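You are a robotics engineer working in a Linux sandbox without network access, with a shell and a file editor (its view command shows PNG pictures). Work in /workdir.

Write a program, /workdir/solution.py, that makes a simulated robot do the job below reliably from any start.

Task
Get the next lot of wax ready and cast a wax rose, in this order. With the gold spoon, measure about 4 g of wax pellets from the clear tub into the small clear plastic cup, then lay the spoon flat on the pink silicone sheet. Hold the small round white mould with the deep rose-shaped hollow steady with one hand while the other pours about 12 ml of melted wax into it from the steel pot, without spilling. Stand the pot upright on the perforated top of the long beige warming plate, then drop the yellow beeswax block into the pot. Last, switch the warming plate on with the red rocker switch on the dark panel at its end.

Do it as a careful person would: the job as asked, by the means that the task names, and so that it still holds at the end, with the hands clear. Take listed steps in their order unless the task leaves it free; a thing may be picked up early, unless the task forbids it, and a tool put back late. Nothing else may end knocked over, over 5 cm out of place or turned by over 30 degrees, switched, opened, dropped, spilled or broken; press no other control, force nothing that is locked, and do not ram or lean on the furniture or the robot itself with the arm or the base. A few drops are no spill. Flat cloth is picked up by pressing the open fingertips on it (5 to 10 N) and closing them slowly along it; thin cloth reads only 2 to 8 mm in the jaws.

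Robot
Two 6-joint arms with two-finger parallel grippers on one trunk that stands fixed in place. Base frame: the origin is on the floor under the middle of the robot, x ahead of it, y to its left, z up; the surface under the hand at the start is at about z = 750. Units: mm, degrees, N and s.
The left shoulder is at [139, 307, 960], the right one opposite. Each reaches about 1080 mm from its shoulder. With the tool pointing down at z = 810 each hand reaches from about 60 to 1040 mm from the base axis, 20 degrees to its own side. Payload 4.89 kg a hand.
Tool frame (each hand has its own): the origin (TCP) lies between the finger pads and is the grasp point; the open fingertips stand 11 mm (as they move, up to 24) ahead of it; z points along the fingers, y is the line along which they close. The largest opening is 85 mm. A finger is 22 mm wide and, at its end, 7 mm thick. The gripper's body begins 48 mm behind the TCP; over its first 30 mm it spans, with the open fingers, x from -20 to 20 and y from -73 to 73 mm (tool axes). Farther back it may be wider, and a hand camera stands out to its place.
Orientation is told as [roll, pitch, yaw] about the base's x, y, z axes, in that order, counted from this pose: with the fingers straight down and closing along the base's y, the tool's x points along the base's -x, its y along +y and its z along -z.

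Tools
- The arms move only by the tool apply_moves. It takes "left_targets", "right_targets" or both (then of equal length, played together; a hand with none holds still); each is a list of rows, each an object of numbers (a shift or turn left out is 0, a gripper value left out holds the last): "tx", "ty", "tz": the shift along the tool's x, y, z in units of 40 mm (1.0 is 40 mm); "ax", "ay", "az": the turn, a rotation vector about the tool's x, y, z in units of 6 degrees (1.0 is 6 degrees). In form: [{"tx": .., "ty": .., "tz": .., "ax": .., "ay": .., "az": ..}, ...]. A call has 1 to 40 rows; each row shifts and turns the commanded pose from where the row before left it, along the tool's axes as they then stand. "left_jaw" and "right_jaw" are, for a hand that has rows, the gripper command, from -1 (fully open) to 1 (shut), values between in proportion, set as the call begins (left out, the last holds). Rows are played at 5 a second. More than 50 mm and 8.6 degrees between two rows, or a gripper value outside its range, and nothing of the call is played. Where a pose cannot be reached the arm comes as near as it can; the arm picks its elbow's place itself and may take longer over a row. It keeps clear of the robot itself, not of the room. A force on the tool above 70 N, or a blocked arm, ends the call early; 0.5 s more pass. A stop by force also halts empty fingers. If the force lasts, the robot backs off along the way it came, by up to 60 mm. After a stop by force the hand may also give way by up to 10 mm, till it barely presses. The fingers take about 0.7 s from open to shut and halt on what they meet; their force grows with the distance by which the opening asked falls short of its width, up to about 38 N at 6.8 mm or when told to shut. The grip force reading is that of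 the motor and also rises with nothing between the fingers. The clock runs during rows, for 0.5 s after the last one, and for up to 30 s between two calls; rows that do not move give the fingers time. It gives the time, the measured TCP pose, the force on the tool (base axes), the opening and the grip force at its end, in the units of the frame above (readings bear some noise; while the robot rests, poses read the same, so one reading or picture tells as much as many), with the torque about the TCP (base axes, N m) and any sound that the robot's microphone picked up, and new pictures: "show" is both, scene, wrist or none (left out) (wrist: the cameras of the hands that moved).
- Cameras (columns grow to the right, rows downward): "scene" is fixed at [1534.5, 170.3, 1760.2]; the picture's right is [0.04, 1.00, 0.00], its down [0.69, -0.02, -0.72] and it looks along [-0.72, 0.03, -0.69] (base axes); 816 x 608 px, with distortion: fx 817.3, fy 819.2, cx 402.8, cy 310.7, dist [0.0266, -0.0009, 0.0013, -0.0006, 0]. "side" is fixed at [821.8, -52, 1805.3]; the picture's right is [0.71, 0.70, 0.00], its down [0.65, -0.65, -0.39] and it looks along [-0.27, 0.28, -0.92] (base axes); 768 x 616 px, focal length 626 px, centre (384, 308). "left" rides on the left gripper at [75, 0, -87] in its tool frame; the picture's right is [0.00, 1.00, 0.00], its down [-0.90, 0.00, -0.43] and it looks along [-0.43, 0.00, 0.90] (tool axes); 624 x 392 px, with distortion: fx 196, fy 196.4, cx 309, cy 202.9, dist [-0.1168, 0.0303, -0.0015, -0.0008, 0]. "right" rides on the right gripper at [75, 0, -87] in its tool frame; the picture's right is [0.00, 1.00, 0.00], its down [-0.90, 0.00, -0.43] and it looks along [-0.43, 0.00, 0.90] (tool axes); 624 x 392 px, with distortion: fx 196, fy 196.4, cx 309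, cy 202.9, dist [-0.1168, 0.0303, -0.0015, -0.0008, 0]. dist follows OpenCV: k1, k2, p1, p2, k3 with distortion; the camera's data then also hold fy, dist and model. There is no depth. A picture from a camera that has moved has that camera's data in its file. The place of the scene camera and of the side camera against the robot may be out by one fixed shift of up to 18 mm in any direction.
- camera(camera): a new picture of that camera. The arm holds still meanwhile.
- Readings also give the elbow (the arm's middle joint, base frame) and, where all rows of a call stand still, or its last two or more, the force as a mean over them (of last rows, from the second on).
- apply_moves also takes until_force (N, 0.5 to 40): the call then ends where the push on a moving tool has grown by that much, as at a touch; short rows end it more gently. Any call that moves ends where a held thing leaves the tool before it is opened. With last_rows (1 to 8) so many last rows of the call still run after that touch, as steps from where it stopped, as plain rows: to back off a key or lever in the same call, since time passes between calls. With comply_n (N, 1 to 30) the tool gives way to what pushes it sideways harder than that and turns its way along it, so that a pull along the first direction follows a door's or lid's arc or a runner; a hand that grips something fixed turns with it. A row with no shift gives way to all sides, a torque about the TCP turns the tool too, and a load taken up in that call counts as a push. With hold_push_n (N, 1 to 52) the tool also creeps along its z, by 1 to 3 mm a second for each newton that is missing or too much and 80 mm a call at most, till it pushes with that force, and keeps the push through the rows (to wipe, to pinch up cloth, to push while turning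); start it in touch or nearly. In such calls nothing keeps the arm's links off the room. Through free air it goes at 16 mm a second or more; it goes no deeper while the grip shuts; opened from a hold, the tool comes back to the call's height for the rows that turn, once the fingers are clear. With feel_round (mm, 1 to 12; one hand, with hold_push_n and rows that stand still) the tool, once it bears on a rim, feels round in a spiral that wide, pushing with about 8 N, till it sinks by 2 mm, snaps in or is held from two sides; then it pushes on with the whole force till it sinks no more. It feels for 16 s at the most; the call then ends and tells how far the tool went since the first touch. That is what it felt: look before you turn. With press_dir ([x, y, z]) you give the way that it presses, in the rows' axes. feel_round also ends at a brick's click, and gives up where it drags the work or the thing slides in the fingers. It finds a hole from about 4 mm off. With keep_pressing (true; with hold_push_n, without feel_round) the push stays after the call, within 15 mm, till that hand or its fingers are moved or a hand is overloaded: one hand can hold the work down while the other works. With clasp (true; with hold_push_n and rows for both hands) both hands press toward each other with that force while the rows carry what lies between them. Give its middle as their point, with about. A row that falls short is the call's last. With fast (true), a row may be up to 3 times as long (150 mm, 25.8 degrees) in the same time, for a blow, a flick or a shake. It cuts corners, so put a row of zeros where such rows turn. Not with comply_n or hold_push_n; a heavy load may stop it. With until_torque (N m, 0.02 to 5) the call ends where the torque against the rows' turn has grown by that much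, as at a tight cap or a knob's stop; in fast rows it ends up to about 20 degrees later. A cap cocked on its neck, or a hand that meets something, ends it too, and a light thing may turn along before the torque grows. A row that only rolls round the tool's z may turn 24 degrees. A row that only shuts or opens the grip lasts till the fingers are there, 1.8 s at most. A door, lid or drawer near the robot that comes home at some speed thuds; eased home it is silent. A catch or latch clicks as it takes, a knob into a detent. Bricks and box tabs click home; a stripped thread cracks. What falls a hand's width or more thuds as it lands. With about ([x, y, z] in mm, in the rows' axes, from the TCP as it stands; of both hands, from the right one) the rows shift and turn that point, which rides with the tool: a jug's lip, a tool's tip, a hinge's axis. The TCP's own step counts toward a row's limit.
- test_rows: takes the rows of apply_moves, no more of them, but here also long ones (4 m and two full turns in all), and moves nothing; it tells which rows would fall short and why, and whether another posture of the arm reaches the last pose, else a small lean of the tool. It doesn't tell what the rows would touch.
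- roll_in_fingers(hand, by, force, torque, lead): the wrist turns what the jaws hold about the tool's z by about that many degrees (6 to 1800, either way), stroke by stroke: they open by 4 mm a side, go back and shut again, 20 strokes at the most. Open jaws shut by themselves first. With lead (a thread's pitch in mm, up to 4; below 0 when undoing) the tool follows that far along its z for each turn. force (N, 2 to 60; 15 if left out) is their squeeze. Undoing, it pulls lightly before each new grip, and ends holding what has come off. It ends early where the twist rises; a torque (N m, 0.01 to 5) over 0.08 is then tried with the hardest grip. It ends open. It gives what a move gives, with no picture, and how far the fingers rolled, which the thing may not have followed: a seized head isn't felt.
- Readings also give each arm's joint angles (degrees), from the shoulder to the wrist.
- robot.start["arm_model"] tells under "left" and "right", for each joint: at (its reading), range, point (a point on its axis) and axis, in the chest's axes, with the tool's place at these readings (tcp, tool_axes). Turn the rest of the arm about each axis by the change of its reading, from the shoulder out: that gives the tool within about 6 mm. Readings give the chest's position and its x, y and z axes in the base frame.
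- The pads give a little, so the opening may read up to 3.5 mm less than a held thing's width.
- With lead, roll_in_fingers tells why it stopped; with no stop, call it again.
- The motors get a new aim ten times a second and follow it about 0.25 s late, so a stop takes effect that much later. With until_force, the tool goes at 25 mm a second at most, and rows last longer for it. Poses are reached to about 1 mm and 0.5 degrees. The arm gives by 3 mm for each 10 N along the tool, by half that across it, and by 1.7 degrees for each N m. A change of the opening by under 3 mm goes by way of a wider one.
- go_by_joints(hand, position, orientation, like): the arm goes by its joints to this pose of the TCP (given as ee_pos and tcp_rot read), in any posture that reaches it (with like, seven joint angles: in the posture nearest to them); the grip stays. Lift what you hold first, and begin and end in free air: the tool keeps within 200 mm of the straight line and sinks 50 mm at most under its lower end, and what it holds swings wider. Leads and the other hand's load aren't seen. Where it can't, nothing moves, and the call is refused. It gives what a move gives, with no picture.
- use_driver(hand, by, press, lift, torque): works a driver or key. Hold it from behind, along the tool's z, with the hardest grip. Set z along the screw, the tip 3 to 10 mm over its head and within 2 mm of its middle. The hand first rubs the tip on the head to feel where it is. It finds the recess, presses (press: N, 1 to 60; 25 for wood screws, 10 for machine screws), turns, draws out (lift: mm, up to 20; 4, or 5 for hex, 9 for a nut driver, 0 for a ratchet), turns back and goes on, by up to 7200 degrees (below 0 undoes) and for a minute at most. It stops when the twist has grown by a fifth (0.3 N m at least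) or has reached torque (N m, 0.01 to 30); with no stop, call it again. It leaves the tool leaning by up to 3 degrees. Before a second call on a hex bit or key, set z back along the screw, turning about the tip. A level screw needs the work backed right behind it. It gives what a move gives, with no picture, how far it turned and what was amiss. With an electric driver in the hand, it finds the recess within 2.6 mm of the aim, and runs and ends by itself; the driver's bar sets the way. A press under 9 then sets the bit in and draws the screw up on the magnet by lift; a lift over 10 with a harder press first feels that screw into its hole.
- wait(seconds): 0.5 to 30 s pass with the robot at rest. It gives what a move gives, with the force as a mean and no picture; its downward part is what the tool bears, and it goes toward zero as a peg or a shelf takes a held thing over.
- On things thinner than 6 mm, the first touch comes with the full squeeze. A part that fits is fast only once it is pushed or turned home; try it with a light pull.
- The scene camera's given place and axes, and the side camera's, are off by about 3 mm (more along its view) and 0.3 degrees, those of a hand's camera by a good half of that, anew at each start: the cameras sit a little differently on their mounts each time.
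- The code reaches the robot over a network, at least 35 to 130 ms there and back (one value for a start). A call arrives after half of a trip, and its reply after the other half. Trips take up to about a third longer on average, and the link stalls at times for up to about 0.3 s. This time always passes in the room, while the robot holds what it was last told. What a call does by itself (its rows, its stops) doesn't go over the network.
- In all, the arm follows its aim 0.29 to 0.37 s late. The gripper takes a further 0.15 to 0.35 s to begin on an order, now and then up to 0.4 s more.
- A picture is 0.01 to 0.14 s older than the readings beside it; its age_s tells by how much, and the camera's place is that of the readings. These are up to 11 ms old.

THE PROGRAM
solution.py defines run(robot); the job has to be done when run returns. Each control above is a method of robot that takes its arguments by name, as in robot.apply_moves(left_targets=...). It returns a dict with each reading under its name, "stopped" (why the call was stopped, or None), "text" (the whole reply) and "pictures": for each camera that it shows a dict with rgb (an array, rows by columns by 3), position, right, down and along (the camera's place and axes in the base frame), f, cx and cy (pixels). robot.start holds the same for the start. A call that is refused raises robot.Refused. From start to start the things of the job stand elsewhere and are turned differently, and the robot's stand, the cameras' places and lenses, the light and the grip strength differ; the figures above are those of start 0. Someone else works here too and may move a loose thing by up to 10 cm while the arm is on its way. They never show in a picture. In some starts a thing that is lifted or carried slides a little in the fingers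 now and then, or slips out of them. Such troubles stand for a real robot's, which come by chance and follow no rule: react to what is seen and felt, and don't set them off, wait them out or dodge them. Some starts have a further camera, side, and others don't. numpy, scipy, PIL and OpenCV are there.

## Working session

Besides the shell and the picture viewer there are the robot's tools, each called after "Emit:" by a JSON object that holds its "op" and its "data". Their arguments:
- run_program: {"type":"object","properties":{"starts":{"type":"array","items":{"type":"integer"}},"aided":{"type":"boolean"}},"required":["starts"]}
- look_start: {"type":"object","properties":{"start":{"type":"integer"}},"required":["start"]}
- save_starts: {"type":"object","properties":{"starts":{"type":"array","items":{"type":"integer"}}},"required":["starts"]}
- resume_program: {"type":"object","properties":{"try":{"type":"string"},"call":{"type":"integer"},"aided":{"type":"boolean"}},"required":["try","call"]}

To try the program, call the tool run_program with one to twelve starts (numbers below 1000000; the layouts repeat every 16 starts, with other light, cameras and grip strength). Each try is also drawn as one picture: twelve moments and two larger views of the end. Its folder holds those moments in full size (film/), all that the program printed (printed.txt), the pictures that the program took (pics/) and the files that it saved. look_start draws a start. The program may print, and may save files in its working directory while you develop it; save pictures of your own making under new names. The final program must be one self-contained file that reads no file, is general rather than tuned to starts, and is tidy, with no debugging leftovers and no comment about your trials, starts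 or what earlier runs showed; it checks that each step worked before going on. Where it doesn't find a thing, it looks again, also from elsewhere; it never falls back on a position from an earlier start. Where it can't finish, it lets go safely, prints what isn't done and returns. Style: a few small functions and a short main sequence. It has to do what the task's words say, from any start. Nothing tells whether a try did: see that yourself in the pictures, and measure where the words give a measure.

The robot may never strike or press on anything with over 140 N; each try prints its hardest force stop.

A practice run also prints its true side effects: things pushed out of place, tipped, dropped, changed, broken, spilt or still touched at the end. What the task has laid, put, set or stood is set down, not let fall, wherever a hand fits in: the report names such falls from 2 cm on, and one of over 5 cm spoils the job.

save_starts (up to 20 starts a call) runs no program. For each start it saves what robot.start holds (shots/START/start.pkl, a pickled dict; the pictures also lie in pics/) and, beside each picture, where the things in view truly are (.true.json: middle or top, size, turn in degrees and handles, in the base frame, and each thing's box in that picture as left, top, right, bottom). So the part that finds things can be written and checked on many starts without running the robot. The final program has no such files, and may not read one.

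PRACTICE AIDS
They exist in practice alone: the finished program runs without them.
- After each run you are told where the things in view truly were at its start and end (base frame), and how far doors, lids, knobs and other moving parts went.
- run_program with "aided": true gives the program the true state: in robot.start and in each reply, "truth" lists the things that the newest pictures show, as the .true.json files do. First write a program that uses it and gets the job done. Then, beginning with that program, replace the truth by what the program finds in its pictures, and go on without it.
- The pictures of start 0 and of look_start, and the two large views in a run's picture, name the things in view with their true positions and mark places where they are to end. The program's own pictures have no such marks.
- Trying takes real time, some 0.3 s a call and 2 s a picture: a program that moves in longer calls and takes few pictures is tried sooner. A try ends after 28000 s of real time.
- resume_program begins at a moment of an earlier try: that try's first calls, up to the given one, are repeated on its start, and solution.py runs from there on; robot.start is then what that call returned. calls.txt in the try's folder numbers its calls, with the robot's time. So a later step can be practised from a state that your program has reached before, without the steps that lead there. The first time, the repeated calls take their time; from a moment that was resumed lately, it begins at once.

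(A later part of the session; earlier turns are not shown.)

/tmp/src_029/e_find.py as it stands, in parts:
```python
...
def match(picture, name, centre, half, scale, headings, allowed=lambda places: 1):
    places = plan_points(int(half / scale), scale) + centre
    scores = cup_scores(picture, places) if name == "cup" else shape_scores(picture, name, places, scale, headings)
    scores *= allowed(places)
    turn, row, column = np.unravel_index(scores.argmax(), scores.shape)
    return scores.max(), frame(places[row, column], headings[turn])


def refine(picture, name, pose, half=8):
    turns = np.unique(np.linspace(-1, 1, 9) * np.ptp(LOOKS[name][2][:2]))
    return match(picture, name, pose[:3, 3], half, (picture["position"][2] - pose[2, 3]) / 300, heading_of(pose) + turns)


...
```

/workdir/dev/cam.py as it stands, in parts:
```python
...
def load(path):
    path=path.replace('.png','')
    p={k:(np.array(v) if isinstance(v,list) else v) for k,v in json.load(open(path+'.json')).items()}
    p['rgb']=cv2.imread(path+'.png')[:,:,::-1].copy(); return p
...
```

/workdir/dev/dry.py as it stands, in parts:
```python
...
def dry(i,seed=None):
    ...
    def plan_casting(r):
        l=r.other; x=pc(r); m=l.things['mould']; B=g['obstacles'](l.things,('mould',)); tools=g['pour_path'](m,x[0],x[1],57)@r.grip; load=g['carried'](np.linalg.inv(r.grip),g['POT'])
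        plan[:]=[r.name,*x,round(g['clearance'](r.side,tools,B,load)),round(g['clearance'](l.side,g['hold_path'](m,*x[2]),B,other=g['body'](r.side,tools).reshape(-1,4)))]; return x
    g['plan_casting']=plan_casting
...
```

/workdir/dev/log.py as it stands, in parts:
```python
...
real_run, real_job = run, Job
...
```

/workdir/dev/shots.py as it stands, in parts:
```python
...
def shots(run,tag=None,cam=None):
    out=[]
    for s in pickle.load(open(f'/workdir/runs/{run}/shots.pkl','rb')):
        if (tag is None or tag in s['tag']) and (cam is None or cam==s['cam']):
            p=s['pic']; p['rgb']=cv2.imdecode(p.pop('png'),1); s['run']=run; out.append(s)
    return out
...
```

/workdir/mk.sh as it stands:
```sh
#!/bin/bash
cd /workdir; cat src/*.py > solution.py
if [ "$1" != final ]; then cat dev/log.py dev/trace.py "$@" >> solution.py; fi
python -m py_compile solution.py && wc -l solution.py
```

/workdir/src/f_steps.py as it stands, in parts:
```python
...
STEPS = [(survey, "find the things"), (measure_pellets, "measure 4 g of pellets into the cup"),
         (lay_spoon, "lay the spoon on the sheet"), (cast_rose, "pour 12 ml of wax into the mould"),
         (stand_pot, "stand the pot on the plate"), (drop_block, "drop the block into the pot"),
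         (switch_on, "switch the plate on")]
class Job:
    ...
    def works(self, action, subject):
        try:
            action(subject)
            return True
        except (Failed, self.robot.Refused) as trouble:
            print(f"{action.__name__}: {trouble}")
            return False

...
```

View /workdir/runs/030_start3/film.png

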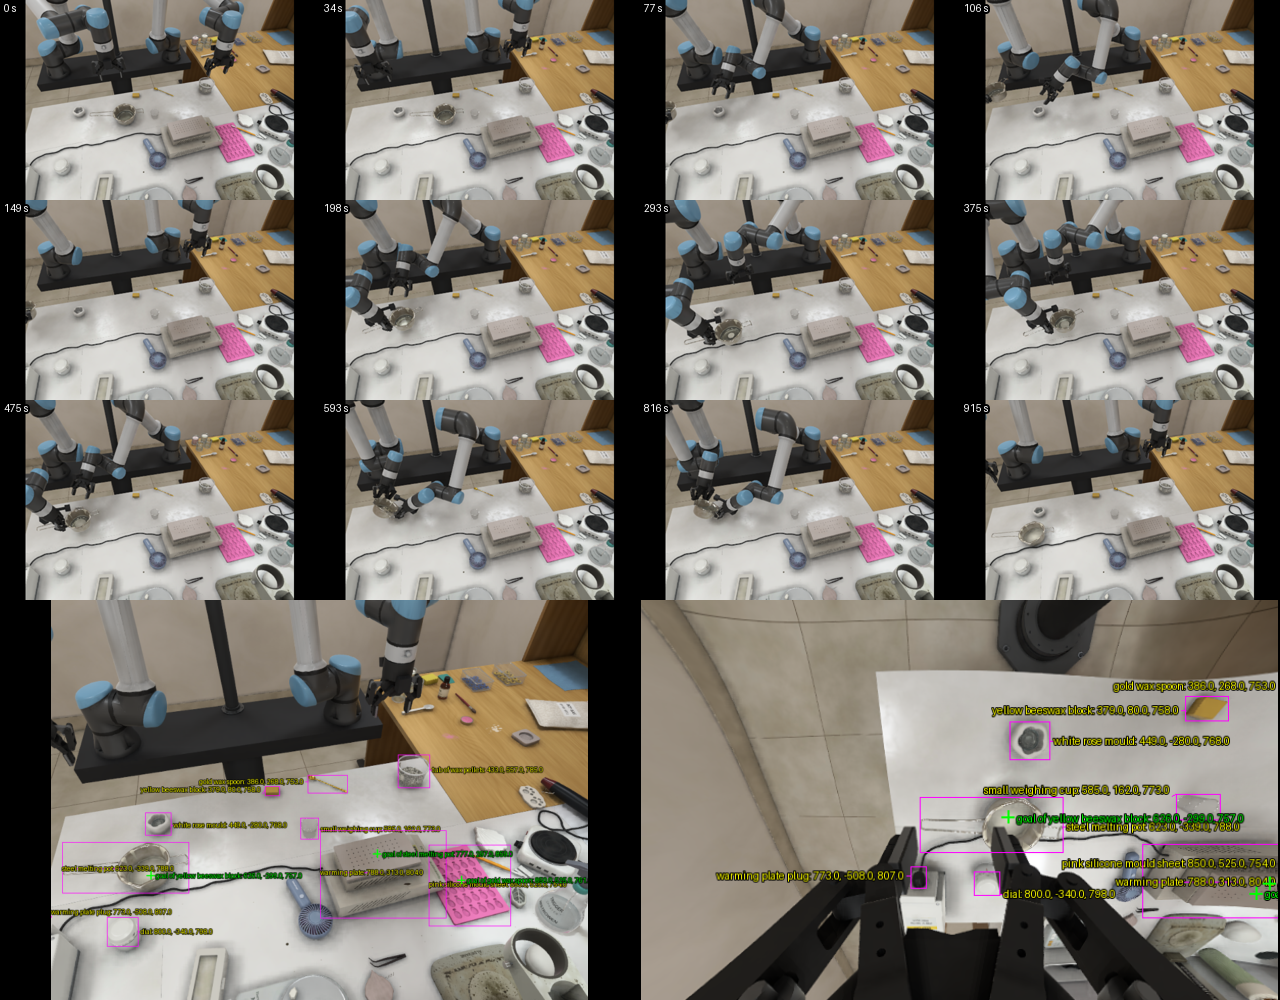

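```bash
cd /workdir && python - <<'E'
import glob,re
rows=[]
for f in sorted(glob.glob('runs/*/log.txt')):
    t=0; seq=[]; tilt=None
    for l in open(f):
        m=re.match(r'(\d+) ([\d.]+) ',l)
        if m: t=float(m[2])
        if l.startswith('>> pour_once'): tilt=l.split()[-1]
        if l.startswith('>> wax_cast'): seq.append((round(t),tilt,float(l.split()[2])))
    if len(seq)>1: rows.append((seq[-1][0],f,seq))
rows.sort()
print(len(rows))
for t,f,seq in rows[-16:]: print(f.split('/')[1],' '.join('%d:%s>%.1f'%s for s in seq))
E
grep -l 'find_close mould NONE' runs/*/log.txt
```

```text
87
018_start58 80:None>0.0 103:51.8>5.7 126:53.0>7.7 157:53.0>8.1 180:51.8>7.9 202:53.0>8.8 239:53.0>8.4 261:51.8>8.8 284:53.0>9.7 316:53.0>9.7 338:51.8>9.7 361:53.0>10.1 397:53.0>10.1 419:51.8>10.1 442:53.0>10.4
020_start70 301:None>0.0 323:49.5>0.0 346:51.0>0.0 369:52.5>6.5 393:53.15>7.0 417:53.97>7.7 442:54.67>13.9
013_start38 384:None>0.0 408:49.0>0.0 431:51.2>0.0 456:53.4>13.2
015_start56 340:None>0.0 362:49.5>0.0 385:51.0>0.0 408:52.5>6.8 432:53.18>8.1 456:53.8>14.8
025_start221 320:None>0.0 338:52.0>1.7 358:53.2>3.0 378:54.4>5.7 398:55.28>8.4 418:55.16>9.7 437:55.32>11.0 457:55.05>11.3
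025_start225 340:None>0.0 359:52.0>0.0 379:53.2>2.2 399:54.4>5.0 419:55.44>9.1 439:54.64>10.1 459:54.84>11.3
020_start53 339:None>0.0 362:49.5>0.0 387:51.0>3.4 412:52.29>4.8 436:53.44>7.2 462:54.14>13.2
015_start57 374:None>0.0 396:49.5>0.0 418:51.0>0.0 442:52.5>9.4 465:52.6>11.3
025_start227 353:None>0.0 373:52.0>0.0 393:53.2>3.2 414:54.03>5.9 435:54.83>9.4 456:54.05>10.1 476:54.4>11.7
025_start222 363:None>0.0 381:52.0>0.0 400:53.2>1.7 419:54.4>4.8 438:55.3>8.8 457:54.51>9.4 476:55.08>10.7 495:54.92>11.7
025_start223 341:None>0.0 360:52.0>0.0 380:53.2>3.2 400:54.03>5.4 420:55.19>8.8 440:54.71>10.4 460:54.51>10.7 480:54.8>11.0 500:54.98>12.0
025_start220 365:None>0.0 438:None>0.0 458:52.0>1.7 478:53.2>4.3 498:54.31>7.4 518:54.38>9.7 538:54.07>10.7 558:54.06>11.7
013_start43 275:None>0.0 298:49.0>0.0 321:51.2>0.0 346:53.4>0.0 372:55.6>0.0 402:55.6>0.0 425:49.0>0.0 449:51.2>0.0 474:53.4>0.0 501:55.6>0.0 531:55.6>0.0 554:49.0>0.0 578:51.2>0.0 602:53.4>0.0
030_start3 566:None>0.0 585:52.0>0.0 605:53.2>2.6 625:54.34>6.5 645:54.3>6.8 665:55.5>7.2 686:56.7>7.0 706:57.9>7.0 727:59.1>7.0 760:59.1>7.0 780:53.4>6.8 800:54.6>6.8 821:55.8>6.8 842:57.0>6.8 862:58.2>6.8 883:59.4>6.5
013_start32 362:None>0.0 443:None>0.0 466:49.0>0.0 489:51.2>0.0 514:53.4>0.0 541:55.6>0.0 570:55.6>0.0 593:49.0>0.0 616:51.2>0.0 641:53.4>0.0 667:55.6>0.0 696:55.6>0.0 719:49.0>0.0 742:51.2>0.0 767:53.4>0.0 793:55.6>0.0 824:55.6>0.0 846:49.0>0.0 870:51.2>0.0 894:53.4>0.0 920:55.6>0.0
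013_start42 273:None>0.0 296:49.0>0.0 319:51.2>0.0 343:53.4>0.0 369:55.6>5.4 400:55.6>5.4 422:49.0>5.2 445:50.51>5.7 469:51.92>5.2 493:53.43>5.4 518:54.89>5.4 545:56.35>5.2 576:56.35>5.4 598:49.0>5.4 621:50.46>5.4 644:51.92>5.2 669:53.43>5.4 694:54.89>5.4 720:56.35>5.7 751:56.35>5.7 773:49.0>5.4 796:50.46>5.7 819:51.87>5.4 843:53.33>5.4 868:54.79>5.4 894:56.25>5.7 925:56.25>5.7 948:49.0>5.2 970:50.51>5.7 994:51.92>5.4 1018:53.38>5.7 1043:54.79>5.7 1069:56.2>5.4
runs/025_start220/log.txt
runs/025_start222/log.txt
runs/025_start225/log.txt
runs/025_start226/log.txt
runs/025_start227/log.txt
runs/029_start226/log.txt
runs/030_start3/log.txt
runs/030_start5/log.txt
```

```bash
cd /workdir && cp -r src /tmp/src_030 && cp /tmp/src_029/f_steps.py src/f_steps.py && sed -i "s/g\['hold_path'\](m,\*x\[2\])/g['hold_path'](m,x[2])/" dev/dry.py && cat > dev/exp11.py <<'E'

def late_cast(job):
    T={12:480,13:560,15:660,0:900}[START]
    while job.robot.wait(seconds=30)['time_s']<T-30: pass
    job.works(cast_rose,job)
STEPS[1:]=[(late_cast,'cast')]
real_job.clear_hands=lambda s:None
E
./mk.sh dev/exp11.py
```

```text
1214 solution.py
```

Emit:
{"op": "run_program", "data": {"starts": [12,13,15,0]}}

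```text
start 12: the program ran to its end; ended at 587 s after 74 calls; force stops 0; side effects: rose mould is still touched; melting pot is still touched; picture: runs/031_start12/film.png
truly, at the start (base frame, mm): gold wax spoon middle [444.0, 347.0, 753.0], turned -67.0 degrees; tub of wax pellets middle [524.0, 500.0, 785.0], turned 176.0 degrees; small weighing cup middle [607.0, 274.0, 773.0], turned 130.0 degrees; pink silicone mould sheet middle [850.0, 475.0, 754.0], turned -89.0 degrees; steel melting pot middle [495.0, -47.0, 788.0], turned -21.0 degrees; white rose mould middle [474.0, -329.0, 768.0], turned -98.0 degrees; warming plate top top [777.0, 247.0, 859.0], turned -90.0 degrees; yellow beeswax block middle [356.0, 132.0, 758.0], turned 26.0 degrees; warming plate cord middle [699.0, -240.0, 757.0]; fan button middle [804.0, 41.0, 779.0], slid to -0.0 (shut 0.0, open 2.0); blue hand fan middle [825.0, 47.0, 768.0], turned -74.0 degrees; white wax petal middle [741.0, 621.0, 771.0], turned -73.0 degrees; warming plate middle [788.0, 263.0, 804.0], turned -88.0 degrees
truly, at the end (base frame, mm): gold wax spoon middle [444.0, 347.0, 753.0], turned -67.0 degrees; tub of wax pellets middle [524.0, 500.0, 785.0], turned 176.0 degrees; small weighing cup middle [607.0, 274.0, 773.0], turned 130.0 degrees; pink silicone mould sheet middle [850.0, 475.0, 754.0], turned -89.0 degrees; steel melting pot middle [364.0, -414.0, 828.0], turned -71.0 degrees; white rose mould middle [474.0, -329.0, 768.0], turned -98.0 degrees; warming plate top top [777.0, 247.0, 859.0], turned -90.0 degrees; yellow beeswax block middle [356.0, 132.0, 758.0], turned 26.0 degrees; warming plate cord middle [699.0, -240.0, 757.0]; top drawer unit drawer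 middle [608.0, -380.0, 554.0], slid to 0.0 (shut 0.0, open 535.0); kitchen timer middle [800.0, -390.0, 767.0], turned -90.0 degrees; dial middle [800.0, -390.0, 798.0], turned to 0.0 degrees (shut 0.0, open 355.0); warming plate plug middle [773.0, -558.0, 807.0], turned -90.0 degrees; middle drawer unit drawer middle [605.0, -380.0, 383.0], slid to 0.0 (shut 0.0, open 535.0)
truly, parts that move: fan button slides from 0 (shut) to 2 (open) mm: -0 at the start, -0 to -0 on the way, -0 at the end; dial turns from 0 (shut) to 355 (open) degrees: 0 at the start, 0 to 0 on the way, 0 at the end; ring clamp screw turns from 0 (shut) to 360 (open) degrees: 0 at the start, 0 to 0 on the way, 0 at the end; microscope carriage slides from 0 (shut) to 85 (open) mm: 0.1 at the start, 0.1 to 0.1 on the way, 0.1 at the end; sprung tweezer leaf turns from 0 (shut) to 6 (open) degrees: -0 at the start, -0 to -0 on the way, -0 at the end; fan rotor turns from 0 (shut) to 360 (open) degrees: 0 at the start, 0 to 0 on the way, 0 at the end; wick case lid turns from 0 (shut) to 125 (open) degrees: -0 at the start, -0 to -0 on the way, -0 at the end; top drawer unit drawer slides from 0 (shut) to 535 (open) mm: 0 at the start, 0 to 0 on the way, 0 at the end
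cast_rose: the pot slid in the fingers

start 13: the program ran to its end; ended at 728 s after 99 calls; force stops 0; side effects: rose mould is still touched; melting pot is still touched; picture: runs/031_start13/film.png
truly, at the start (base frame, mm): gold wax spoon middle [447.0, 321.0, 753.0], turned 54.0 degrees; tub of wax pellets middle [525.0, 483.0, 785.0], turned -178.0 degrees; small weighing cup middle [576.0, 141.0, 773.0], turned 76.0 degrees; pink silicone mould sheet middle [849.0, 475.0, 754.0], turned -89.0 degrees; steel melting pot middle [505.0, -79.0, 788.0], turned -19.0 degrees; white rose mould middle [514.0, -343.0, 768.0], turned -66.0 degrees; warming plate top top [776.0, 248.0, 859.0], turned -90.0 degrees; yellow beeswax block middle [459.0, 193.0, 758.0], turned 98.0 degrees; red warming plate switch middle [837.0, 412.0, 781.0], turned to -10.0 degrees (shut -10.0, open 10.0); warming plate minus key middle [727.0, 407.0, 781.0], slid to -0.0 (shut 0.0, open 2.0); warming plate plus key middle [752.0, 408.0, 781.0], slid to -0.0 (shut 0.0, open 2.0); warming plate middle [788.0, 263.0, 804.0], turned -88.0 degrees; white wax petal middle [741.0, 621.0, 771.0], turned -73.0 degrees; white petal veiner middle [741.0, 621.0, 760.0], turned -73.0 degrees; orange modelling tool middle [817.0, 589.0, 760.0], turned -132.0 degrees; hot plate knob middle [785.0, 688.0, 773.0], turned to 0.0 degrees (shut 0.0, open 240.0)
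truly, at the end (base frame, mm): gold wax spoon middle [447.0, 321.0, 753.0], turned 54.0 degrees; tub of wax pellets middle [525.0, 483.0, 785.0], turned -178.0 degrees; small weighing cup middle [576.0, 141.0, 773.0], turned 76.0 degrees; pink silicone mould sheet middle [849.0, 475.0, 754.0], turned -89.0 degrees; steel melting pot middle [404.0, -424.0, 836.0], turned -71.0 degrees; white rose mould middle [515.0, -343.0, 768.0], turned -66.0 degrees; warming plate top top [776.0, 248.0, 859.0], turned -90.0 degrees; yellow beeswax block middle [459.0, 193.0, 758.0], turned 98.0 degrees; red warming plate switch middle [837.0, 412.0, 781.0], turned to -10.0 degrees (shut -10.0, open 10.0); warming plate cord middle [699.0, -240.0, 757.0]; kitchen timer middle [800.0, -390.0, 767.0], turned -90.0 degrees; dial middle [800.0, -390.0, 798.0], turned to 0.0 degrees (shut 0.0, open 355.0); warming plate plug middle [774.0, -558.0, 807.0], turned -90.0 degrees
truly, parts that move: red warming plate switch turns from -10 (shut) to 10 (open) degrees: -10 at the start, -10 to -10 on the way, -10 at the end; warming plate minus key slides from 0 (shut) to 2 (open) mm: -0 at the start, -0 to -0 on the way, -0 at the end; warming plate plus key slides from 0 (shut) to 2 (open) mm: -0 at the start, -0 to -0 on the way, -0 at the end; hot plate knob turns from 0 (shut) to 240 (open) degrees: 0 at the start, 0 to 0 on the way, 0 at the end; fan button slides from 0 (shut) to 2 (open) mm: -0 at the start, -0 to -0 on the way, -0 at the end; dial turns from 0 (shut) to 355 (open) degrees: 0 at the start, 0 to 0 on the way, 0 at the end; ring clamp screw turns from 0 (shut) to 360 (open) degrees: 0 at the start, 0 to 0 on the way, 0 at the end; microscope carriage slides from 0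 (shut) to 85 (open) mm: 0.1 at the start, 0.1 to 0.1 on the way, 0.1 at the end
cast_rose: too little wax runs from the pot

start 15: the program ran to its end; ended at 822 s after 102 calls; force stops 0; side effects: rose mould is still touched; melting pot is still touched; picture: runs/031_start15/film.png
truly, at the start (base frame, mm): gold wax spoon middle [574.0, 418.0, 753.0], turned -15.0 degrees; tub of wax pellets middle [564.0, 263.0, 785.0], turned 32.0 degrees; small weighing cup middle [565.0, 129.0, 773.0], turned 153.0 degrees; pink silicone mould sheet middle [849.0, 475.0, 754.0], turned -89.0 degrees; steel melting pot middle [450.0, -79.0, 788.0], turned -36.0 degrees; white rose mould middle [521.0, -325.0, 768.0], turned 20.0 degrees; warming plate top top [776.0, 248.0, 859.0], turned -90.0 degrees; yellow beeswax block middle [349.0, 138.0, 758.0], turned 41.0 degrees; white wax petal middle [741.0, 621.0, 771.0], turned -73.0 degrees; white petal veiner middle [741.0, 621.0, 760.0], turned -73.0 degrees; orange modelling tool middle [817.0, 589.0, 760.0], turned -132.0 degrees; hot plate knob middle [785.0, 688.0, 773.0], turned to 0.0 degrees (shut 0.0, open 240.0); warming plate middle [788.0, 263.0, 804.0], turned -88.0 degrees; grey spray head middle [990.0, 661.0, 857.0], turned 29.0 degrees; white wax offcut middle [863.0, 650.0, 753.0], turned -66.0 degrees; white wax offcut middle [862.0, 664.0, 754.0], turned -68.0 degrees
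truly, at the end (base frame, mm): gold wax spoon middle [574.0, 418.0, 753.0], turned -15.0 degrees; tub of wax pellets middle [564.0, 263.0, 785.0], turned 32.0 degrees; small weighing cup middle [565.0, 129.0, 773.0], turned 153.0 degrees; pink silicone mould sheet middle [849.0, 475.0, 754.0], turned -89.0 degrees; steel melting pot middle [386.0, -364.0, 832.0], turned -92.0 degrees; white rose mould middle [520.0, -325.0, 768.0], turned 20.0 degrees; warming plate top top [776.0, 248.0, 859.0], turned -90.0 degrees; yellow beeswax block middle [349.0, 138.0, 758.0], turned 41.0 degrees; warming plate cord middle [699.0, -240.0, 757.0]; top drawer unit drawer middle [608.0, -380.0, 554.0], slid to 0.0 (shut 0.0, open 535.0); kitchen timer middle [800.0, -390.0, 767.0], turned -90.0 degrees; dial middle [800.0, -390.0, 798.0], turned to 0.0 degrees (shut 0.0, open 355.0); middle drawer unit drawer middle [605.0, -380.0, 383.0], slid to 0.0 (shut 0.0, open 535.0)
truly, parts that move: hot plate knob turns from 0 (shut) to 240 (open) degrees: 0 at the start, 0 to 0 on the way, 0 at the end; fan button slides from 0 (shut) to 2 (open) mm: -0 at the start, -0 to -0 on the way, -0 at the end; dial turns from 0 (shut) to 355 (open) degrees: 0 at the start, 0 to 0 on the way, 0 at the end; ring clamp screw turns from 0 (shut) to 360 (open) degrees: 0 at the start, 0 to 0 on the way, 0 at the end; microscope carriage slides from 0 (shut) to 85 (open) mm: 0.1 at the start, 0.1 to 0.1 on the way, 0.1 at the end; sprung tweezer leaf turns from 0 (shut) to 6 (open) degrees: -0 at the start, -0 to -0 on the way, -0 at the end; fan rotor turns from 0 (shut) to 360 (open) degrees: 0 at the start, 0 to 0 on the way, 0 at the end; top drawer unit drawer slides from 0 (shut) to 535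 (open) mm: 0 at the start, 0 to 0 on the way, 0 at the end
cast_rose: too little wax runs from the pot

start 0: the program ran to its end; ended at 1059 s after 110 calls; force stops 0; side effects: rose mould is still touched; melting pot is still touched; picture: runs/031_start0/film.png
truly, at the start (base frame, mm): gold wax spoon middle [354.0, 311.0, 753.0], turned 86.0 degrees; tub of wax pellets middle [455.0, 546.0, 785.0], turned 37.0 degrees; small weighing cup middle [530.0, 136.0, 773.0], turned -88.0 degrees; pink silicone mould sheet middle [850.0, 475.0, 754.0], turned -89.0 degrees; steel melting pot middle [500.0, -90.0, 788.0], turned -90.0 degrees; white rose mould middle [623.0, -62.0, 768.0], turned 1.0 degrees; warming plate top top [777.0, 247.0, 859.0], turned -90.0 degrees; yellow beeswax block middle [490.0, 302.0, 758.0], turned 68.0 degrees; white wax petal middle [741.0, 621.0, 771.0], turned -73.0 degrees; white petal veiner middle [741.0, 621.0, 760.0], turned -73.0 degrees
truly, at the end (base frame, mm): gold wax spoon middle [354.0, 311.0, 753.0], turned 86.0 degrees; tub of wax pellets middle [455.0, 546.0, 785.0], turned 37.0 degrees; small weighing cup middle [530.0, 136.0, 773.0], turned -88.0 degrees; pink silicone mould sheet middle [850.0, 475.0, 754.0], turned -89.0 degrees; steel melting pot middle [548.0, -175.0, 831.0], turned -50.0 degrees; white rose mould middle [624.0, -62.0, 768.0], turned 1.0 degrees; warming plate top top [777.0, 247.0, 859.0], turned -90.0 degrees; yellow beeswax block middle [490.0, 302.0, 758.0], turned 68.0 degrees; warming plate cord middle [699.0, -240.0, 757.0]; fan button middle [804.0, 41.0, 779.0], slid to -0.0 (shut 0.0, open 2.0); blue hand fan middle [825.0, 47.0, 768.0], turned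 -74.0 degrees; fan rotor middle [873.0, 61.0, 768.0], turned to 0.0 degrees (shut 0.0, open 360.0); dial middle [800.0, -390.0, 798.0], turned to 0.0 degrees (shut 0.0, open 355.0); kitchen timer middle [800.0, -390.0, 767.0], turned -90.0 degrees; warming plate middle [788.0, 263.0, 804.0], turned -88.0 degrees; cream wick case middle [965.0, -207.0, 765.0], turned -103.0 degrees
truly, parts that move: fan button slides from 0 (shut) to 2 (open) mm: -0 at the start, -0 to -0 on the way, -0 at the end; dial turns from 0 (shut) to 355 (open) degrees: 0 at the start, 0 to 0 on the way, 0 at the end; ring clamp screw turns from 0 (shut) to 360 (open) degrees: 0 at the start, 0 to 0 on the way, 0 at the end; microscope carriage slides from 0 (shut) to 85 (open) mm: 0.1 at the start, 0.1 to 0.1 on the way, 0.1 at the end; sprung tweezer leaf turns from 0 (shut) to 6 (open) degrees: -0 at the start, -0 to -0 on the way, -0 at the end; fan rotor turns from 0 (shut) to 360 (open) degrees: 0 at the start, 0 to 0 on the way, 0 at the end; wick case lid turns from 0 (shut) to 125 (open) degrees: -0 at the start, -0 to -0 on the way, -0 at the end
cast_rose: too little wax runs from the pot
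```

```bash
cd /workdir; cat > dev/pours.py <<'E'
import glob,re,sys
for f in sorted(sum((glob.glob(f'/workdir/runs/{p}*/log.txt') for p in sys.argv[1:]),[])):
    t=0; seq=[]; tilt=None
    for l in open(f):
        m=re.match(r'(\d+) ([\d.]+) ',l)
        if m: t=float(m[2])
        if l.startswith('>> pour_once'): tilt=l.split()[-1]
        if l.startswith('>> wax_cast'): seq.append('%d:%s>%.1f'%(round(t),tilt,float(l.split()[2])))
        if l.startswith('>> FAILED'): seq.append('[%d %s]'%(t,l[10:40].strip()))
    print(f.split('/')[3],' '.join(seq),'END',round(t))
E
python dev/pours.py 031 023
```

```text
031_start0 924:None>0.0 942:52.0>0.0 961:53.2>0.0 980:54.4>0.0 1000:55.6>0.0 1019:56.8>0.0 1039:58.0>0.0 1058:59.2>0.0 [1058 too little wax runs from the p] END 1058
031_start12 504:None>0.0 524:52.0>0.0 544:53.2>2.8 564:54.24>5.0 585:55.44>9.1 [587 the pot slid in the fingers] END 587
031_start13 592:None>0.0 610:52.0>1.9 629:53.2>3.7 649:54.4>6.1 668:55.23>5.9 688:56.43>5.9 708:57.63>6.1 728:58.83>6.3 [728 too little wax runs from the p] END 728
031_start15 684:None>0.0 703:52.0>0.0 722:53.2>0.0 742:54.4>0.0 761:55.6>0.0 782:56.8>0.0 802:58.0>0.0 822:59.2>0.0 [821 too little wax runs from the p] END 822
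```

```bash
cd /workdir && cat > dev/times.py <<'E'
import glob,re,sys,collections
for f in sorted(sum((glob.glob(f'/workdir/runs/{p}*/log.txt') for p in sys.argv[1:]),[])):
    end={}; n=collections.Counter()
    for l in open(f):
        m=re.match(r'(\d+) ([\d.]+) attempt/works/(\w+)',l)
        if m: end[m[3]]=float(m[2])
        if l.startswith('>> '): n[l.split()[1]]+=1
    print(f.split('/')[3],' '.join('%s %d'%(k[:7],v) for k,v in end.items() if k not in('withdraw','ease_off')),'| tips',n['tip_into_cup'],'pours',n['pour_once'],'fails',n['FAILED'])
E
python dev/times.py 021 022 025; head -3 runs/023_start200/calls.txt; for d in runs/023_*; do tail -1 $d/calls.txt | cut -c1-60; done
```

```text
021_start55  | tips 0 pours 11 fails 0
021_start57  | tips 0 pours 11 fails 0
021_start59  | tips 0 pours 8 fails 0
021_start64  | tips 0 pours 8 fails 0
021_start65  | tips 0 pours 9 fails 0
021_start66  | tips 0 pours 7 fails 0
021_start70  | tips 0 pours 11 fails 0
021_start72  | tips 0 pours 11 fails 0
021_start74  | tips 0 pours 11 fails 0
021_start76  | tips 0 pours 11 fails 0
021_start77  | tips 0 pours 9 fails 0
021_start79  | tips 0 pours 8 fails 0
022_start53 cast_ro 186 | tips 0 pours 5 fails 0
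022_start81 cast_ro 160 | tips 0 pours 4 fails 0
022_start83 cast_ro 180 | tips 0 pours 5 fails 0
022_start85 cast_ro 182 | tips 0 pours 5 fails 0
022_start89 cast_ro 171 | tips 0 pours 5 fails 0
022_start90 cast_ro 179 | tips 0 pours 5 fails 0
022_start91 cast_ro 186 | tips 0 pours 5 fails 0
022_start94 cast_ro 173 | tips 0 pours 5 fails 0
025_start220 survey 17 measure 247 lay_spo 281 cast_ro 563 stand_p 596 drop_bl 642 switch_ 655 | tips 5 pours 6 fails 1
025_start221 survey 17 measure 217 lay_spo 250 cast_ro 461 stand_p 493 drop_bl 537 switch_ 555 | tips 4 pours 7 fails 0
025_start222 survey 16 measure 264 lay_spo 300 cast_ro 499 stand_p 526 drop_bl 570 switch_ 582 | tips 4 pours 7 fails 0
025_start223 survey 17 measure 236 lay_spo 267 cast_ro 504 stand_p 536 drop_bl 582 switch_ 595 | tips 5 pours 8 fails 0
025_start224 survey 16 measure 317 lay_spo 749 | tips 6 pours 0 fails 15
025_start225 survey 17 measure 231 lay_spo 259 cast_ro 464 stand_p 495 drop_bl 533 switch_ 553 | tips 4 pours 6 fails 1
025_start226 survey 16 measure 219 lay_spo 248 cast_ro 766 | tips 4 pours 0 fails 30
025_start227 survey 17 measure 239 lay_spo 273 cast_ro 481 stand_p 520 drop_bl 554 switch_ 575 | tips 4 pours 6 fails 0
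1 2.0 s apply_moves
2 2.9 s apply_moves
3 5.5 s apply_moves
192 510.8 s apply_moves
175 474.5 s apply_moves
223 565.3 s apply_moves
185 491.4 s apply_moves
175 433.7 s apply_moves
21 58.5 s apply_moves
184 487.8 s apply_moves
203 494.3 s apply_moves
174 458.4 s apply_moves
177 467.6 s apply_moves
188 475.5 s apply_moves
176 482.7 s apply_moves
```

```bash
cd /workdir && cat > dev/prof.py <<'E'
import re,sys
t0=0
lo,hi=float(sys.argv[2]),float(sys.argv[3])
for l in open(f'/workdir/runs/{sys.argv[1]}/log.txt'):
    m=re.match(r'(\d+) ([\d.]+) (\S+) (\w) (\d+)',l)
    if m:
        t=float(m[2])
        if lo<=t<=hi: print('%5.1f %4.1f %2s %s %s'%(t,t-t0,m[5],m[4],'/'.join(m[3].split('/')[3:])))
        t0=t
    elif lo<=t0<=hi: print('      ',l[:70].strip())
E
python dev/prof.py 025_start223 16 125;  python dev/prof.py 025_start223 190 385
```

```text
 16.1  3.2 12 l travel
 17.1  1.0  1 l look
 35.0 17.9  7 r take_spoon/pick_up/park/travel
       >> CORRUPT spoon [76.05, -58.64, 0.0]
 39.1  4.1 12 l take_spoon/pick_up/approach/approach/travel
 40.0  0.9  1 l take_spoon/pick_up/approach/approach/locate/search/look
       >> find_close spoon [516.18, 433.91, 757.0] -196 moved 96.0 err [-0.87
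 42.2  2.2  5 l take_spoon/pick_up/approach/approach/travel
 43.2  1.0  1 l take_spoon/pick_up/approach/approach/locate/search/look
       >> find_close spoon [516.13, 433.31, 757.0] -195 moved 1.0 err [-0.91,
 45.4  2.2  5 l take_spoon/pick_up
 46.5  1.1  2 l take_spoon/pick_up
 48.5  2.0  9 l take_spoon/pick_up
 50.9  2.4  6 l take_spoon/pick_up
 53.2  2.3  8 l take_spoon/pick_up
 54.2  1.0  1 l take_spoon/spoonful/look
       >> spoonful 0.0 bowl [-0.46, 0.36, -3.05] total 0.0
       >> CORRUPT tub [88.84, 15.68, 0.0]
 58.0  3.8 15 l scoop/approach/approach/travel
 59.0  1.0  1 l scoop/approach/approach/locate/search/look
       >> find_close tub [566.48, 263.2, 750.0] 0 moved 88.0 err [2.48, 0.2]
 62.0  3.0 10 l scoop/approach/approach/travel
 63.0  1.0  1 l scoop/approach/approach/locate/search/look
       >> find_close tub [564.08, 262.98, 750.0] 0 moved 2.0 err [0.08, -0.02
 64.1  1.1  1 l scoop/spoonful/look
       >> spoonful 0.0 bowl [-1.77, 0.13, -2.87] total 0.0
 67.1  3.0 11 l scoop
 71.2  4.1 17 l scoop
 73.4  2.2  7 l scoop
 74.3  0.9  1 l scoop/spoonful/look
       >> spoonful 30.5 bowl [-2.14, 0.16, -0.19] total 0.0
       >> CORRUPT cup [53.99, -36.49, 0.0]
 78.8  4.5 18 l tip_into_cup/approach/approach/travel
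 79.8  1.0  1 l tip_into_cup/approach/approach/locate/search/look
       >> find_close cup [565.19, 127.52, 750.0] 0 moved 62.0 err [0.19, -1.4
 86.0  6.2 20 l tip_into_cup/approach/approach/travel
 87.0  1.0  1 l tip_into_cup/approach/approach/locate/search/look
       >> find_close cup [564.38, 128.72, 750.0] 0 moved 1.0 err [-0.62, -0.2
 89.3  2.3  1 l tip_into_cup/spoonful/look
       >> spoonful 30.35 bowl [-1.27, 0.39, -0.44] total 0.0
 91.3  2.0  6 l tip_into_cup
 96.7  5.4 23 l tip_into_cup
 99.2  2.5  9 l tip_into_cup
100.2  1.0  1 l tip_into_cup/spoonful/look
       >> spoonful 1.29 bowl [-0.84, 0.52, -0.63] total 1.21
       >> tip_into_cup grams 1.16
103.5  3.3 12 l scoop/approach/approach/travel
104.4  0.9  1 l scoop/approach/approach/locate/search/look
       >> find_close tub [564.2, 262.88, 750.0] 0 moved 0.0 err [0.2, -0.12]
105.5  1.1  1 l scoop/spoonful/look
       >> spoonful 2.18 bowl [-1.52, 0.62, -6.69] total 1.16
108.3  2.8 10 l scoop
112.4  4.1 17 l scoop
114.6  2.2  7 l scoop
115.5  0.9  1 l scoop/spoonful/look
       >> spoonful 23.92 bowl [-2.24, 0.56, -8.48] total 1.16
119.3  3.8 14 l tip_into_cup/approach/approach/travel
120.2  0.9  1 l tip_into_cup/approach/approach/locate/search/look
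       >> find_close cup [565.12, 129.08, 750.0] 0 moved 1.0 err [0.12, 0.08]
122.6  2.4  1 l tip_into_cup/spoonful/look
       >> spoonful 24.52 bowl [-1.33, 0.25, -10.3] total 1.16
124.8  2.2  7 l tip_into_cup
190.1  2.4  1 l tip_into_cup/spoonful/look
       >> spoonful 19.47 bowl [-1.29, 0.59, -12.73] total 2.75
192.5  2.4  7 l tip_into_cup
197.9  5.4 23 l tip_into_cup
200.4  2.5  9 l tip_into_cup
201.5  1.1  1 l tip_into_cup/spoonful/look
       >> spoonful 3.54 bowl [-1.44, 0.38, -12.71] total 3.53
       >> tip_into_cup grams 3.39
204.8  3.3 12 l scoop/approach/approach/travel
205.8  1.0  1 l scoop/approach/approach/locate/search/look
       >> find_close tub [559.6, 266.85, 750.0] 0 moved 1.0 err [-0.4, -0.15]
206.9  1.1  1 l scoop/spoonful/look
       >> spoonful 3.8 bowl [-1.45, 0.4, -12.4] total 3.39
209.9  3.0 11 l scoop
214.1  4.2 17 l scoop
216.2  2.1  7 l scoop
217.2  1.0  1 l scoop/spoonful/look
       >> spoonful 17.22 bowl [-2.05, 0.62, -12.12] total 3.39
220.9  3.7 14 l tip_into_cup/approach/approach/travel
221.9  1.0  1 l tip_into_cup/approach/approach/locate/search/look
       >> find_close cup [562.96, 129.67, 750.0] 0 moved 1.0 err [-2.04, 0.67
224.2  2.3  1 l tip_into_cup/spoonful/look
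       >> spoonful 17.33 bowl [-1.47, 0.25, -12.78] total 3.39
226.2  2.0  6 l tip_into_cup
231.6  5.4 23 l tip_into_cup
234.2  2.6  9 l tip_into_cup
235.1  0.9  1 l tip_into_cup/spoonful/look
       >> spoonful 0.0 bowl [-1.76, 0.41, -13.19] total 4.08
       >> tip_into_cup grams 4.08
236.1  1.0  1 l locate/search/look
       >> find_close cup [564.18, 129.61, 750.0] 0 moved 1.0 err [-0.82, 0.61
238.4  2.3  1 l take_spoon/spoonful/look
       >> spoonful 0.0 bowl [-1.79, 0.42, -13.0] total 4.08
       >> CORRUPT sheet [-56.59, 65.04, 0.0]
246.3  7.9 35 l approach/approach/travel
247.3  1.0  1 l approach/approach/locate/search/look
       >> find_close sheet [841.85, 466.85, 758.0] 7 moved 88.0 err [-8.15, -
250.3  3.0 10 l approach/approach/travel
251.2  0.9  1 l approach/approach/locate/search/look
       >> find_close sheet [848.04, 475.64, 758.0] 1 moved 11.0 err [-1.96, 0
253.2  2.0  4 l approach/approach/travel
254.2  1.0  1 l approach/approach/locate/search/look
       >> find_close sheet [848.05, 475.6, 758.0] 1 moved 0.0 err [-1.95, 0.6
255.4  1.2  1 l spoonful/look
       >> spoonful 0.0 bowl [-1.58, -0.03, -12.43] total 4.08
257.4  2.0  6 l 
259.1  1.7  5 l set_down
261.9  2.8 22 l set_down
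264.1  2.2  5 l set_down/let_go
266.0  1.9  6 l set_down/let_go
267.0  1.0  1 l locate/search/look
       >> find_close spoon [788.31, 475.18, 765.0] -179 moved 0.0 err [-0.7,
272.7  5.7 16 l take_pot/pick_up/park/travel
       >> CORRUPT pot [-80.52, 34.26, 0.0]
277.3  4.6 17 r take_pot/pick_up/approach/approach/travel
278.3  1.0  1 r take_pot/pick_up/approach/approach/locate/search/look
       >> find_close pot [418.9, -55.51, 750.0] -36 moved 87.0 err [2.07, -0.
282.1  3.8  7 r take_pot/pick_up/approach/approach/travel
283.1  1.0  1 r take_pot/pick_up/approach/approach/locate/search/look
       >> find_close pot [418.11, -54.72, 750.0] -36 moved 1.0 err [1.28, 0.1
286.5  3.4  5 r take_pot/pick_up
288.3  1.8  3 r take_pot/pick_up
290.6  2.3  6 r take_pot/pick_up
292.4  1.8  5 r take_pot/pick_up
293.3  0.9  1 r take_pot/pot_in_hand/look
       >> pot_in_hand 11.76 [-0.07, -0.51, 0.64]
295.4  2.1  2 r take_pot
       >> CORRUPT mould [-50.42, 39.1, 0.0]
304.9  9.5 40 r hold_mould/hold_mould/travel
311.5  6.6 25 l hold_mould/hold_mould/travel
312.5  1.0  1 l hold_mould/hold_mould/locate/search/look
       >> find_close mould [519.54, -325.4, 750.0] 9 moved 61.0 err [-1.46, -
318.3  5.8 25 l hold_mould/hold_mould/park/travel
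325.1  6.8 26 r hold_mould/hold_mould/travel
331.3  6.2 26 l hold_mould/hold_mould/travel
332.2  0.9  1 l hold_mould/hold_mould/locate/search/look
       >> find_close mould [519.72, -326.26, 750.0] 6 moved 1.0 err [-1.28, -
333.9  1.7  4 l hold_mould/hold_mould
336.9  3.0  6 l hold_mould/hold_mould
339.7  2.8  7 l hold_mould/hold_mould
340.6  0.9  1 l wax_cast/look
       >> wax_cast 0.0 [517.72, -326.91]
341.7  1.1  1 r pour_once
342.7  1.0  1 r pour_once/check_pot/pot_in_hand/look
       >> pot_in_hand 0.74 [0.03, -0.51, 0.65]
347.3  4.6 15 r pour_once
348.2  0.9  1 r pour_once/check_pot/pot_in_hand/look
       >> pot_in_hand 0.8 [0.37, -0.41, 0.49]
351.8  3.6 10 r pour_once
355.2  3.4 13 r pour_once
358.9  3.7 15 r pour_once
       >> pour_once 20 1 52.0
359.9  1.0  1 l wax_cast/look
       >> wax_cast 0.0 [517.85, -326.88]
361.0  1.1  1 r pour_once
361.9  0.9  1 r pour_once/check_pot/pot_in_hand/look
       >> pot_in_hand 1.13 [0.09, -0.43, 0.56]
366.6  4.7 15 r pour_once
367.5  0.9  1 r pour_once/check_pot/pot_in_hand/look
       >> pot_in_hand 1.65 [0.57, -0.3, 0.32]
371.3  3.8 11 r pour_once
374.9  3.6 14 r pour_once
378.6  3.7 15 r pour_once
       >> pour_once 20 1 53.2
379.6  1.0  1 l wax_cast/look
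       >> wax_cast 3.22 [517.81, -326.86]
380.6  1.0  1 r pour_once
381.6  1.0  1 r pour_once/check_pot/pot_in_hand/look
       >> pot_in_hand 1.93 [0.27, -0.23, 0.27]
```

```bash
cd /workdir && cp /tmp/src_030/f_steps.py src/f_steps.py && sed -i "s/g\['hold_path'\](m,x\[2\])/g['hold_path'](m,*x[2])/" dev/dry.py && cat dev/S.py && python dev/pours.py 021 022 025 029 | cut -c1-150
```

```text
import sys,glob; sys.path.insert(0,'/workdir/dev')
for f in sorted(glob.glob('/workdir/src/*.py')): exec(compile(open(f).read(),f,'exec'))
exec(open('/workdir/dev/aid.py').read().split('def find')[0])
from shots import *; from mont import mont
import cam
np.set_printoptions(suppress=True,precision=1,linewidth=170)
def toolof(s,h=None):
    h=h or s['cam']; r,p,y=s['reply'][h+'_tcp_rot']; return frame(s['reply'][h+'_ee_pos'],y,p,r)@DOWN
def tp(s,name):
    t=s['truth'].get(NAMES[name]); return None if t is None else true_pose(name,t)
def dots(im,p,X,col=(0,0,255),sc=1,off=(0,0)):
    for u,v in project(p,np.asarray(X,float).reshape(-1,3)):
        u=(u-off[0]+.5)*sc-.5; v=(v-off[1]+.5)*sc-.5
        if 0<=u<im.shape[1]-1 and 0<=v<im.shape[0]-1: im[int(round(v)),int(round(u))]=col
    return im
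def segment(a,b,n=200): return np.linspace(a,b,n)
021_start55 88:None>0.0 107:51.5>0.0 125:52.1>0.0 145:52.7>2.2 164:53.3>3.9 185:53.9>5.9 206:54.5>7.7 227:55.1>9.4 248:55.7>12.0 270:56.3>13.9 292:56.
021_start57 88:None>0.0 105:51.5>1.7 123:52.1>2.0 141:52.7>3.0 159:53.3>5.4 176:53.9>6.8 194:54.5>7.9 212:55.1>10.7 230:55.7>11.3 248:56.3>12.9 267:56
021_start59 80:None>0.0 99:51.5>0.0 117:52.1>2.2 137:52.7>2.8 157:53.3>4.5 176:53.9>9.1 197:54.5>11.7 217:55.1>14.8 239:55.7>17.1 END 239
021_start64 68:None>0.0 84:51.5>0.0 100:52.1>2.8 117:52.7>4.5 133:53.3>6.8 150:53.9>8.4 167:54.5>11.3 183:55.1>14.5 201:55.7>16.8 END 201
021_start65 74:None>0.0 92:51.5>0.0 111:52.1>3.7 129:52.7>6.1 147:53.3>7.4 166:53.9>8.8 184:54.5>10.7 204:55.1>13.2 222:55.7>14.5 241:56.3>16.8 END 24
021_start66 69:None>0.0 93:51.5>0.0 118:51.9>5.7 143:52.3>10.4 167:52.7>10.7 193:53.1>14.5 218:53.5>15.2 243:53.9>19.0 END 243
021_start70 84:None>0.0 107:51.5>0.0 131:51.9>6.5 154:52.3>6.5 178:52.7>6.8 203:53.1>6.8 228:53.5>7.0 252:53.9>7.4 277:54.3>11.0 302:54.7>11.3 327:55.
021_start72 72:None>0.0 89:51.5>0.0 106:52.1>0.0 124:52.7>1.9 141:53.3>3.2 158:53.9>4.8 175:54.5>7.7 193:55.1>10.1 211:55.7>11.0 229:56.3>12.6 248:56.
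021_start74 74:None>0.0 98:51.5>2.8 121:51.9>3.2 144:52.3>9.7 168:52.7>9.4 192:53.1>10.1 217:53.5>10.1 241:53.9>10.4 266:54.3>10.7 291:54.7>15.5 316:5
021_start76 68:None>0.0 84:51.5>1.0 101:52.1>2.6 118:52.7>3.7 135:53.3>5.0 152:53.9>6.3 169:54.5>8.4 186:55.1>10.1 204:55.7>11.7 221:56.3>14.2 239:56.
021_start77 70:None>0.0 87:51.5>0.0 104:52.1>2.4 122:52.7>5.0 139:53.3>4.5 157:53.9>5.9 175:54.5>10.7 194:55.1>13.9 212:55.7>16.4 230:56.3>17.7 END 23
021_start79 76:None>0.0 94:51.5>2.2 113:52.1>3.2 133:52.7>5.2 152:53.3>7.2 172:53.9>10.7 193:54.5>12.9 214:55.1>16.4 236:55.7>19.0 END 236
022_start53 84:None>0.0 102:52.0>0.0 122:53.2>2.8 141:54.24>6.1 161:55.02>8.1 181:56.22>12.6 END 213
022_start81 78:None>0.0 96:52.0>1.9 116:53.2>4.1 136:54.4>7.7 156:55.08>11.0 END 204
022_start83 78:None>0.0 97:52.0>0.0 117:53.2>2.6 136:54.34>6.1 156:55.02>7.9 176:56.22>12.9 END 211
022_start85 79:None>0.0 98:52.0>0.0 117:53.2>4.3 137:53.51>6.5 158:54.71>9.7 178:54.74>12.3 END 212
022_start89 71:None>0.0 89:52.0>1.5 108:53.2>3.0 127:54.4>6.8 147:54.98>8.8 167:56.18>12.6 END 202
022_start90 79:None>0.0 97:52.0>1.7 117:53.2>3.2 136:54.4>6.5 156:55.18>9.7 175:55.21>11.7 END 208
022_start91 87:None>0.0 105:52.0>0.0 124:53.2>3.2 143:54.03>6.3 162:54.92>8.8 182:55.93>11.3 END 213
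022_start94 70:None>0.0 89:52.0>0.0 109:53.2>3.2 128:54.03>5.7 148:55.23>8.1 168:56.41>11.0 END 201
025_start220 365:None>0.0 [367 the pot slid in the fingers] 438:None>0.0 458:52.0>1.7 478:53.2>4.3 498:54.31>7.4 518:54.38>9.7 538:54.07>10.7 558:54.0
025_start221 320:None>0.0 338:52.0>1.7 358:53.2>3.0 378:54.4>5.7 398:55.28>8.4 418:55.16>9.7 437:55.32>11.0 457:55.05>11.3 END 560
025_start222 363:None>0.0 381:52.0>0.0 400:53.2>1.7 419:54.4>4.8 438:55.3>8.8 457:54.51>9.4 476:55.08>10.7 495:54.92>11.7 END 588
025_start223 341:None>0.0 360:52.0>0.0 380:53.2>3.2 400:54.03>5.4 420:55.19>8.8 440:54.71>10.4 460:54.51>10.7 480:54.8>11.0 500:54.98>12.0 END 600
025_start224 [339 the spoon slipped out of the l] [431 the left hand has no room to w] [431 the left hand has no room to w] [431 the left hand has no 
025_start225 [308 the left hand has no room to w] 340:None>0.0 359:52.0>0.0 379:53.2>2.2 399:54.4>5.0 419:55.44>9.1 439:54.64>10.1 459:54.84>11.3 END 
025_start226 [367 the right hand has no room to] [377 the right hand has no room to] [377 the right hand has no room to] [377 the right hand has no ro
025_start227 353:None>0.0 373:52.0>0.0 393:53.2>3.2 414:54.03>5.9 435:54.83>9.4 456:54.05>10.1 476:54.4>11.7 END 580
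029_start226 124:None>0.0 143:52.0>0.0 162:53.2>2.6 182:54.34>6.5 201:54.3>8.4 221:54.6>10.7 240:53.99>11.0 260:54.17>11.3 END 286
029_start228 [62 the left hand has no room to p] [97 the right hand has no room to] [123 the right hand has no room to] [149 the right hand has no roo
029_start229 101:None>0.0 120:52.0>0.0 139:53.2>3.2 158:54.03>6.5 178:54.3>7.9 197:55.06>11.0 216:54.26>11.3 END 244
029_start230 [88 the block slipped out of the l] END 122
029_start231 [91 the block slipped out of the l] END 126
029_start232 [91 the block slipped out of the l] END 125
029_start233 [56 the spoon slipped out of the l] END 142
029_start234 [58 the spoon slipped out of the l] END 140
```

```bash
cd /workdir && cat > dev/mscore.py <<'E'
import sys,glob,pickle; sys.path.insert(0,'/workdir')
from dev.S import *
out=[]
for f in sorted(glob.glob('/workdir/runs/0[23]*/shots.pkl')):
    S=pickle.load(open(f,'rb'))
    W=[s for s in S if 'wax_cast' in s['tag']]
    H=[s for s in S if 'hold_mould' in s['tag'] and 'mould' in s['things'] and abs(s['reply'][s['cam']+'_ee_pos'][2]-855)<15]
    for s in H[:1]:
        p=dict(s['pic']); p['rgb']=cv2.imdecode(p.pop('png'),1)
        m=(W[-1] if W else H[-1])['things']['mould']
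        sc,pose=refine(p,'mould',m,10)
        out.append((round(sc,2),f.split('/')[3],round(s['reply'][s['cam']+'_ee_pos'][2])))
print(sorted(out))
E
python dev/mscore.py
```

```text
[(np.float64(0.0), '025_start226', 852), (np.float64(0.38), '025_start222', 851), (np.float64(0.39), '030_start3', 862), (np.float64(0.47), '030_start5', 862), (np.float64(0.48), '025_start220', 850), (np.float64(0.49), '029_start226', 851), (np.float64(0.51), '025_start225', 851), (np.float64(0.59), '025_start227', 851), (np.float64(0.64), '025_start221', 849), (np.float64(0.66), '025_start223', 852), (np.float64(0.73), '020_start79', 853), (np.float64(0.74), '021_start79', 851), (np.float64(0.76), '030_start14', 863), (np.float64(0.77), '022_start81', 851), (np.float64(0.78), '020_start70', 850), (np.float64(0.78), '021_start70', 850), (np.float64(0.79), '020_start64', 852), (np.float64(0.8), '021_start64', 854), (np.float64(0.8), '031_start12', 850), (np.float64(0.81), '020_start65', 850), (np.float64(0.81), '030_start6', 861), (np.float64(0.82), '021_start65', 852), (np.float64(0.82), '021_start77', 851), (np.float64(0.82), '024_start205', 849), (np.float64(0.82), '031_start15', 850), (np.float64(0.83), '020_start66', 852), (np.float64(0.83), '021_start66', 850), (np.float64(0.83), '031_start0', 850), (np.float64(0.84), '020_start72', 852), (np.float64(0.84), '020_start77', 852), (np.float64(0.84), '022_start94', 850), (np.float64(0.84), '031_start13', 850), (np.float64(0.85), '021_start72', 851), (np.float64(0.85), '022_start85', 851), (np.float64(0.86), '020_start53', 852), (np.float64(0.86), '020_start74', 852), (np.float64(0.86), '021_start59', 853), (np.float64(0.86), '021_start74', 849), (np.float64(0.86), '022_start90', 851), (np.float64(0.86), '029_start229', 851), (np.float64(0.87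), '020_start55', 850), (np.float64(0.87), '020_start76', 853), (np.float64(0.87), '021_start55', 849), (np.float64(0.87), '021_start57', 850), (np.float64(0.87), '021_start76', 852), (np.float64(0.87), '022_start53', 854), (np.float64(0.87), '030_start1', 864), (np.float64(0.88), '020_start68', 851), (np.float64(0.88), '022_start89', 851), (np.float64(0.89), '022_start91', 851), (np.float64(0.89), '030_start12', 863), (np.float64(0.9), '022_start83', 851)]
```

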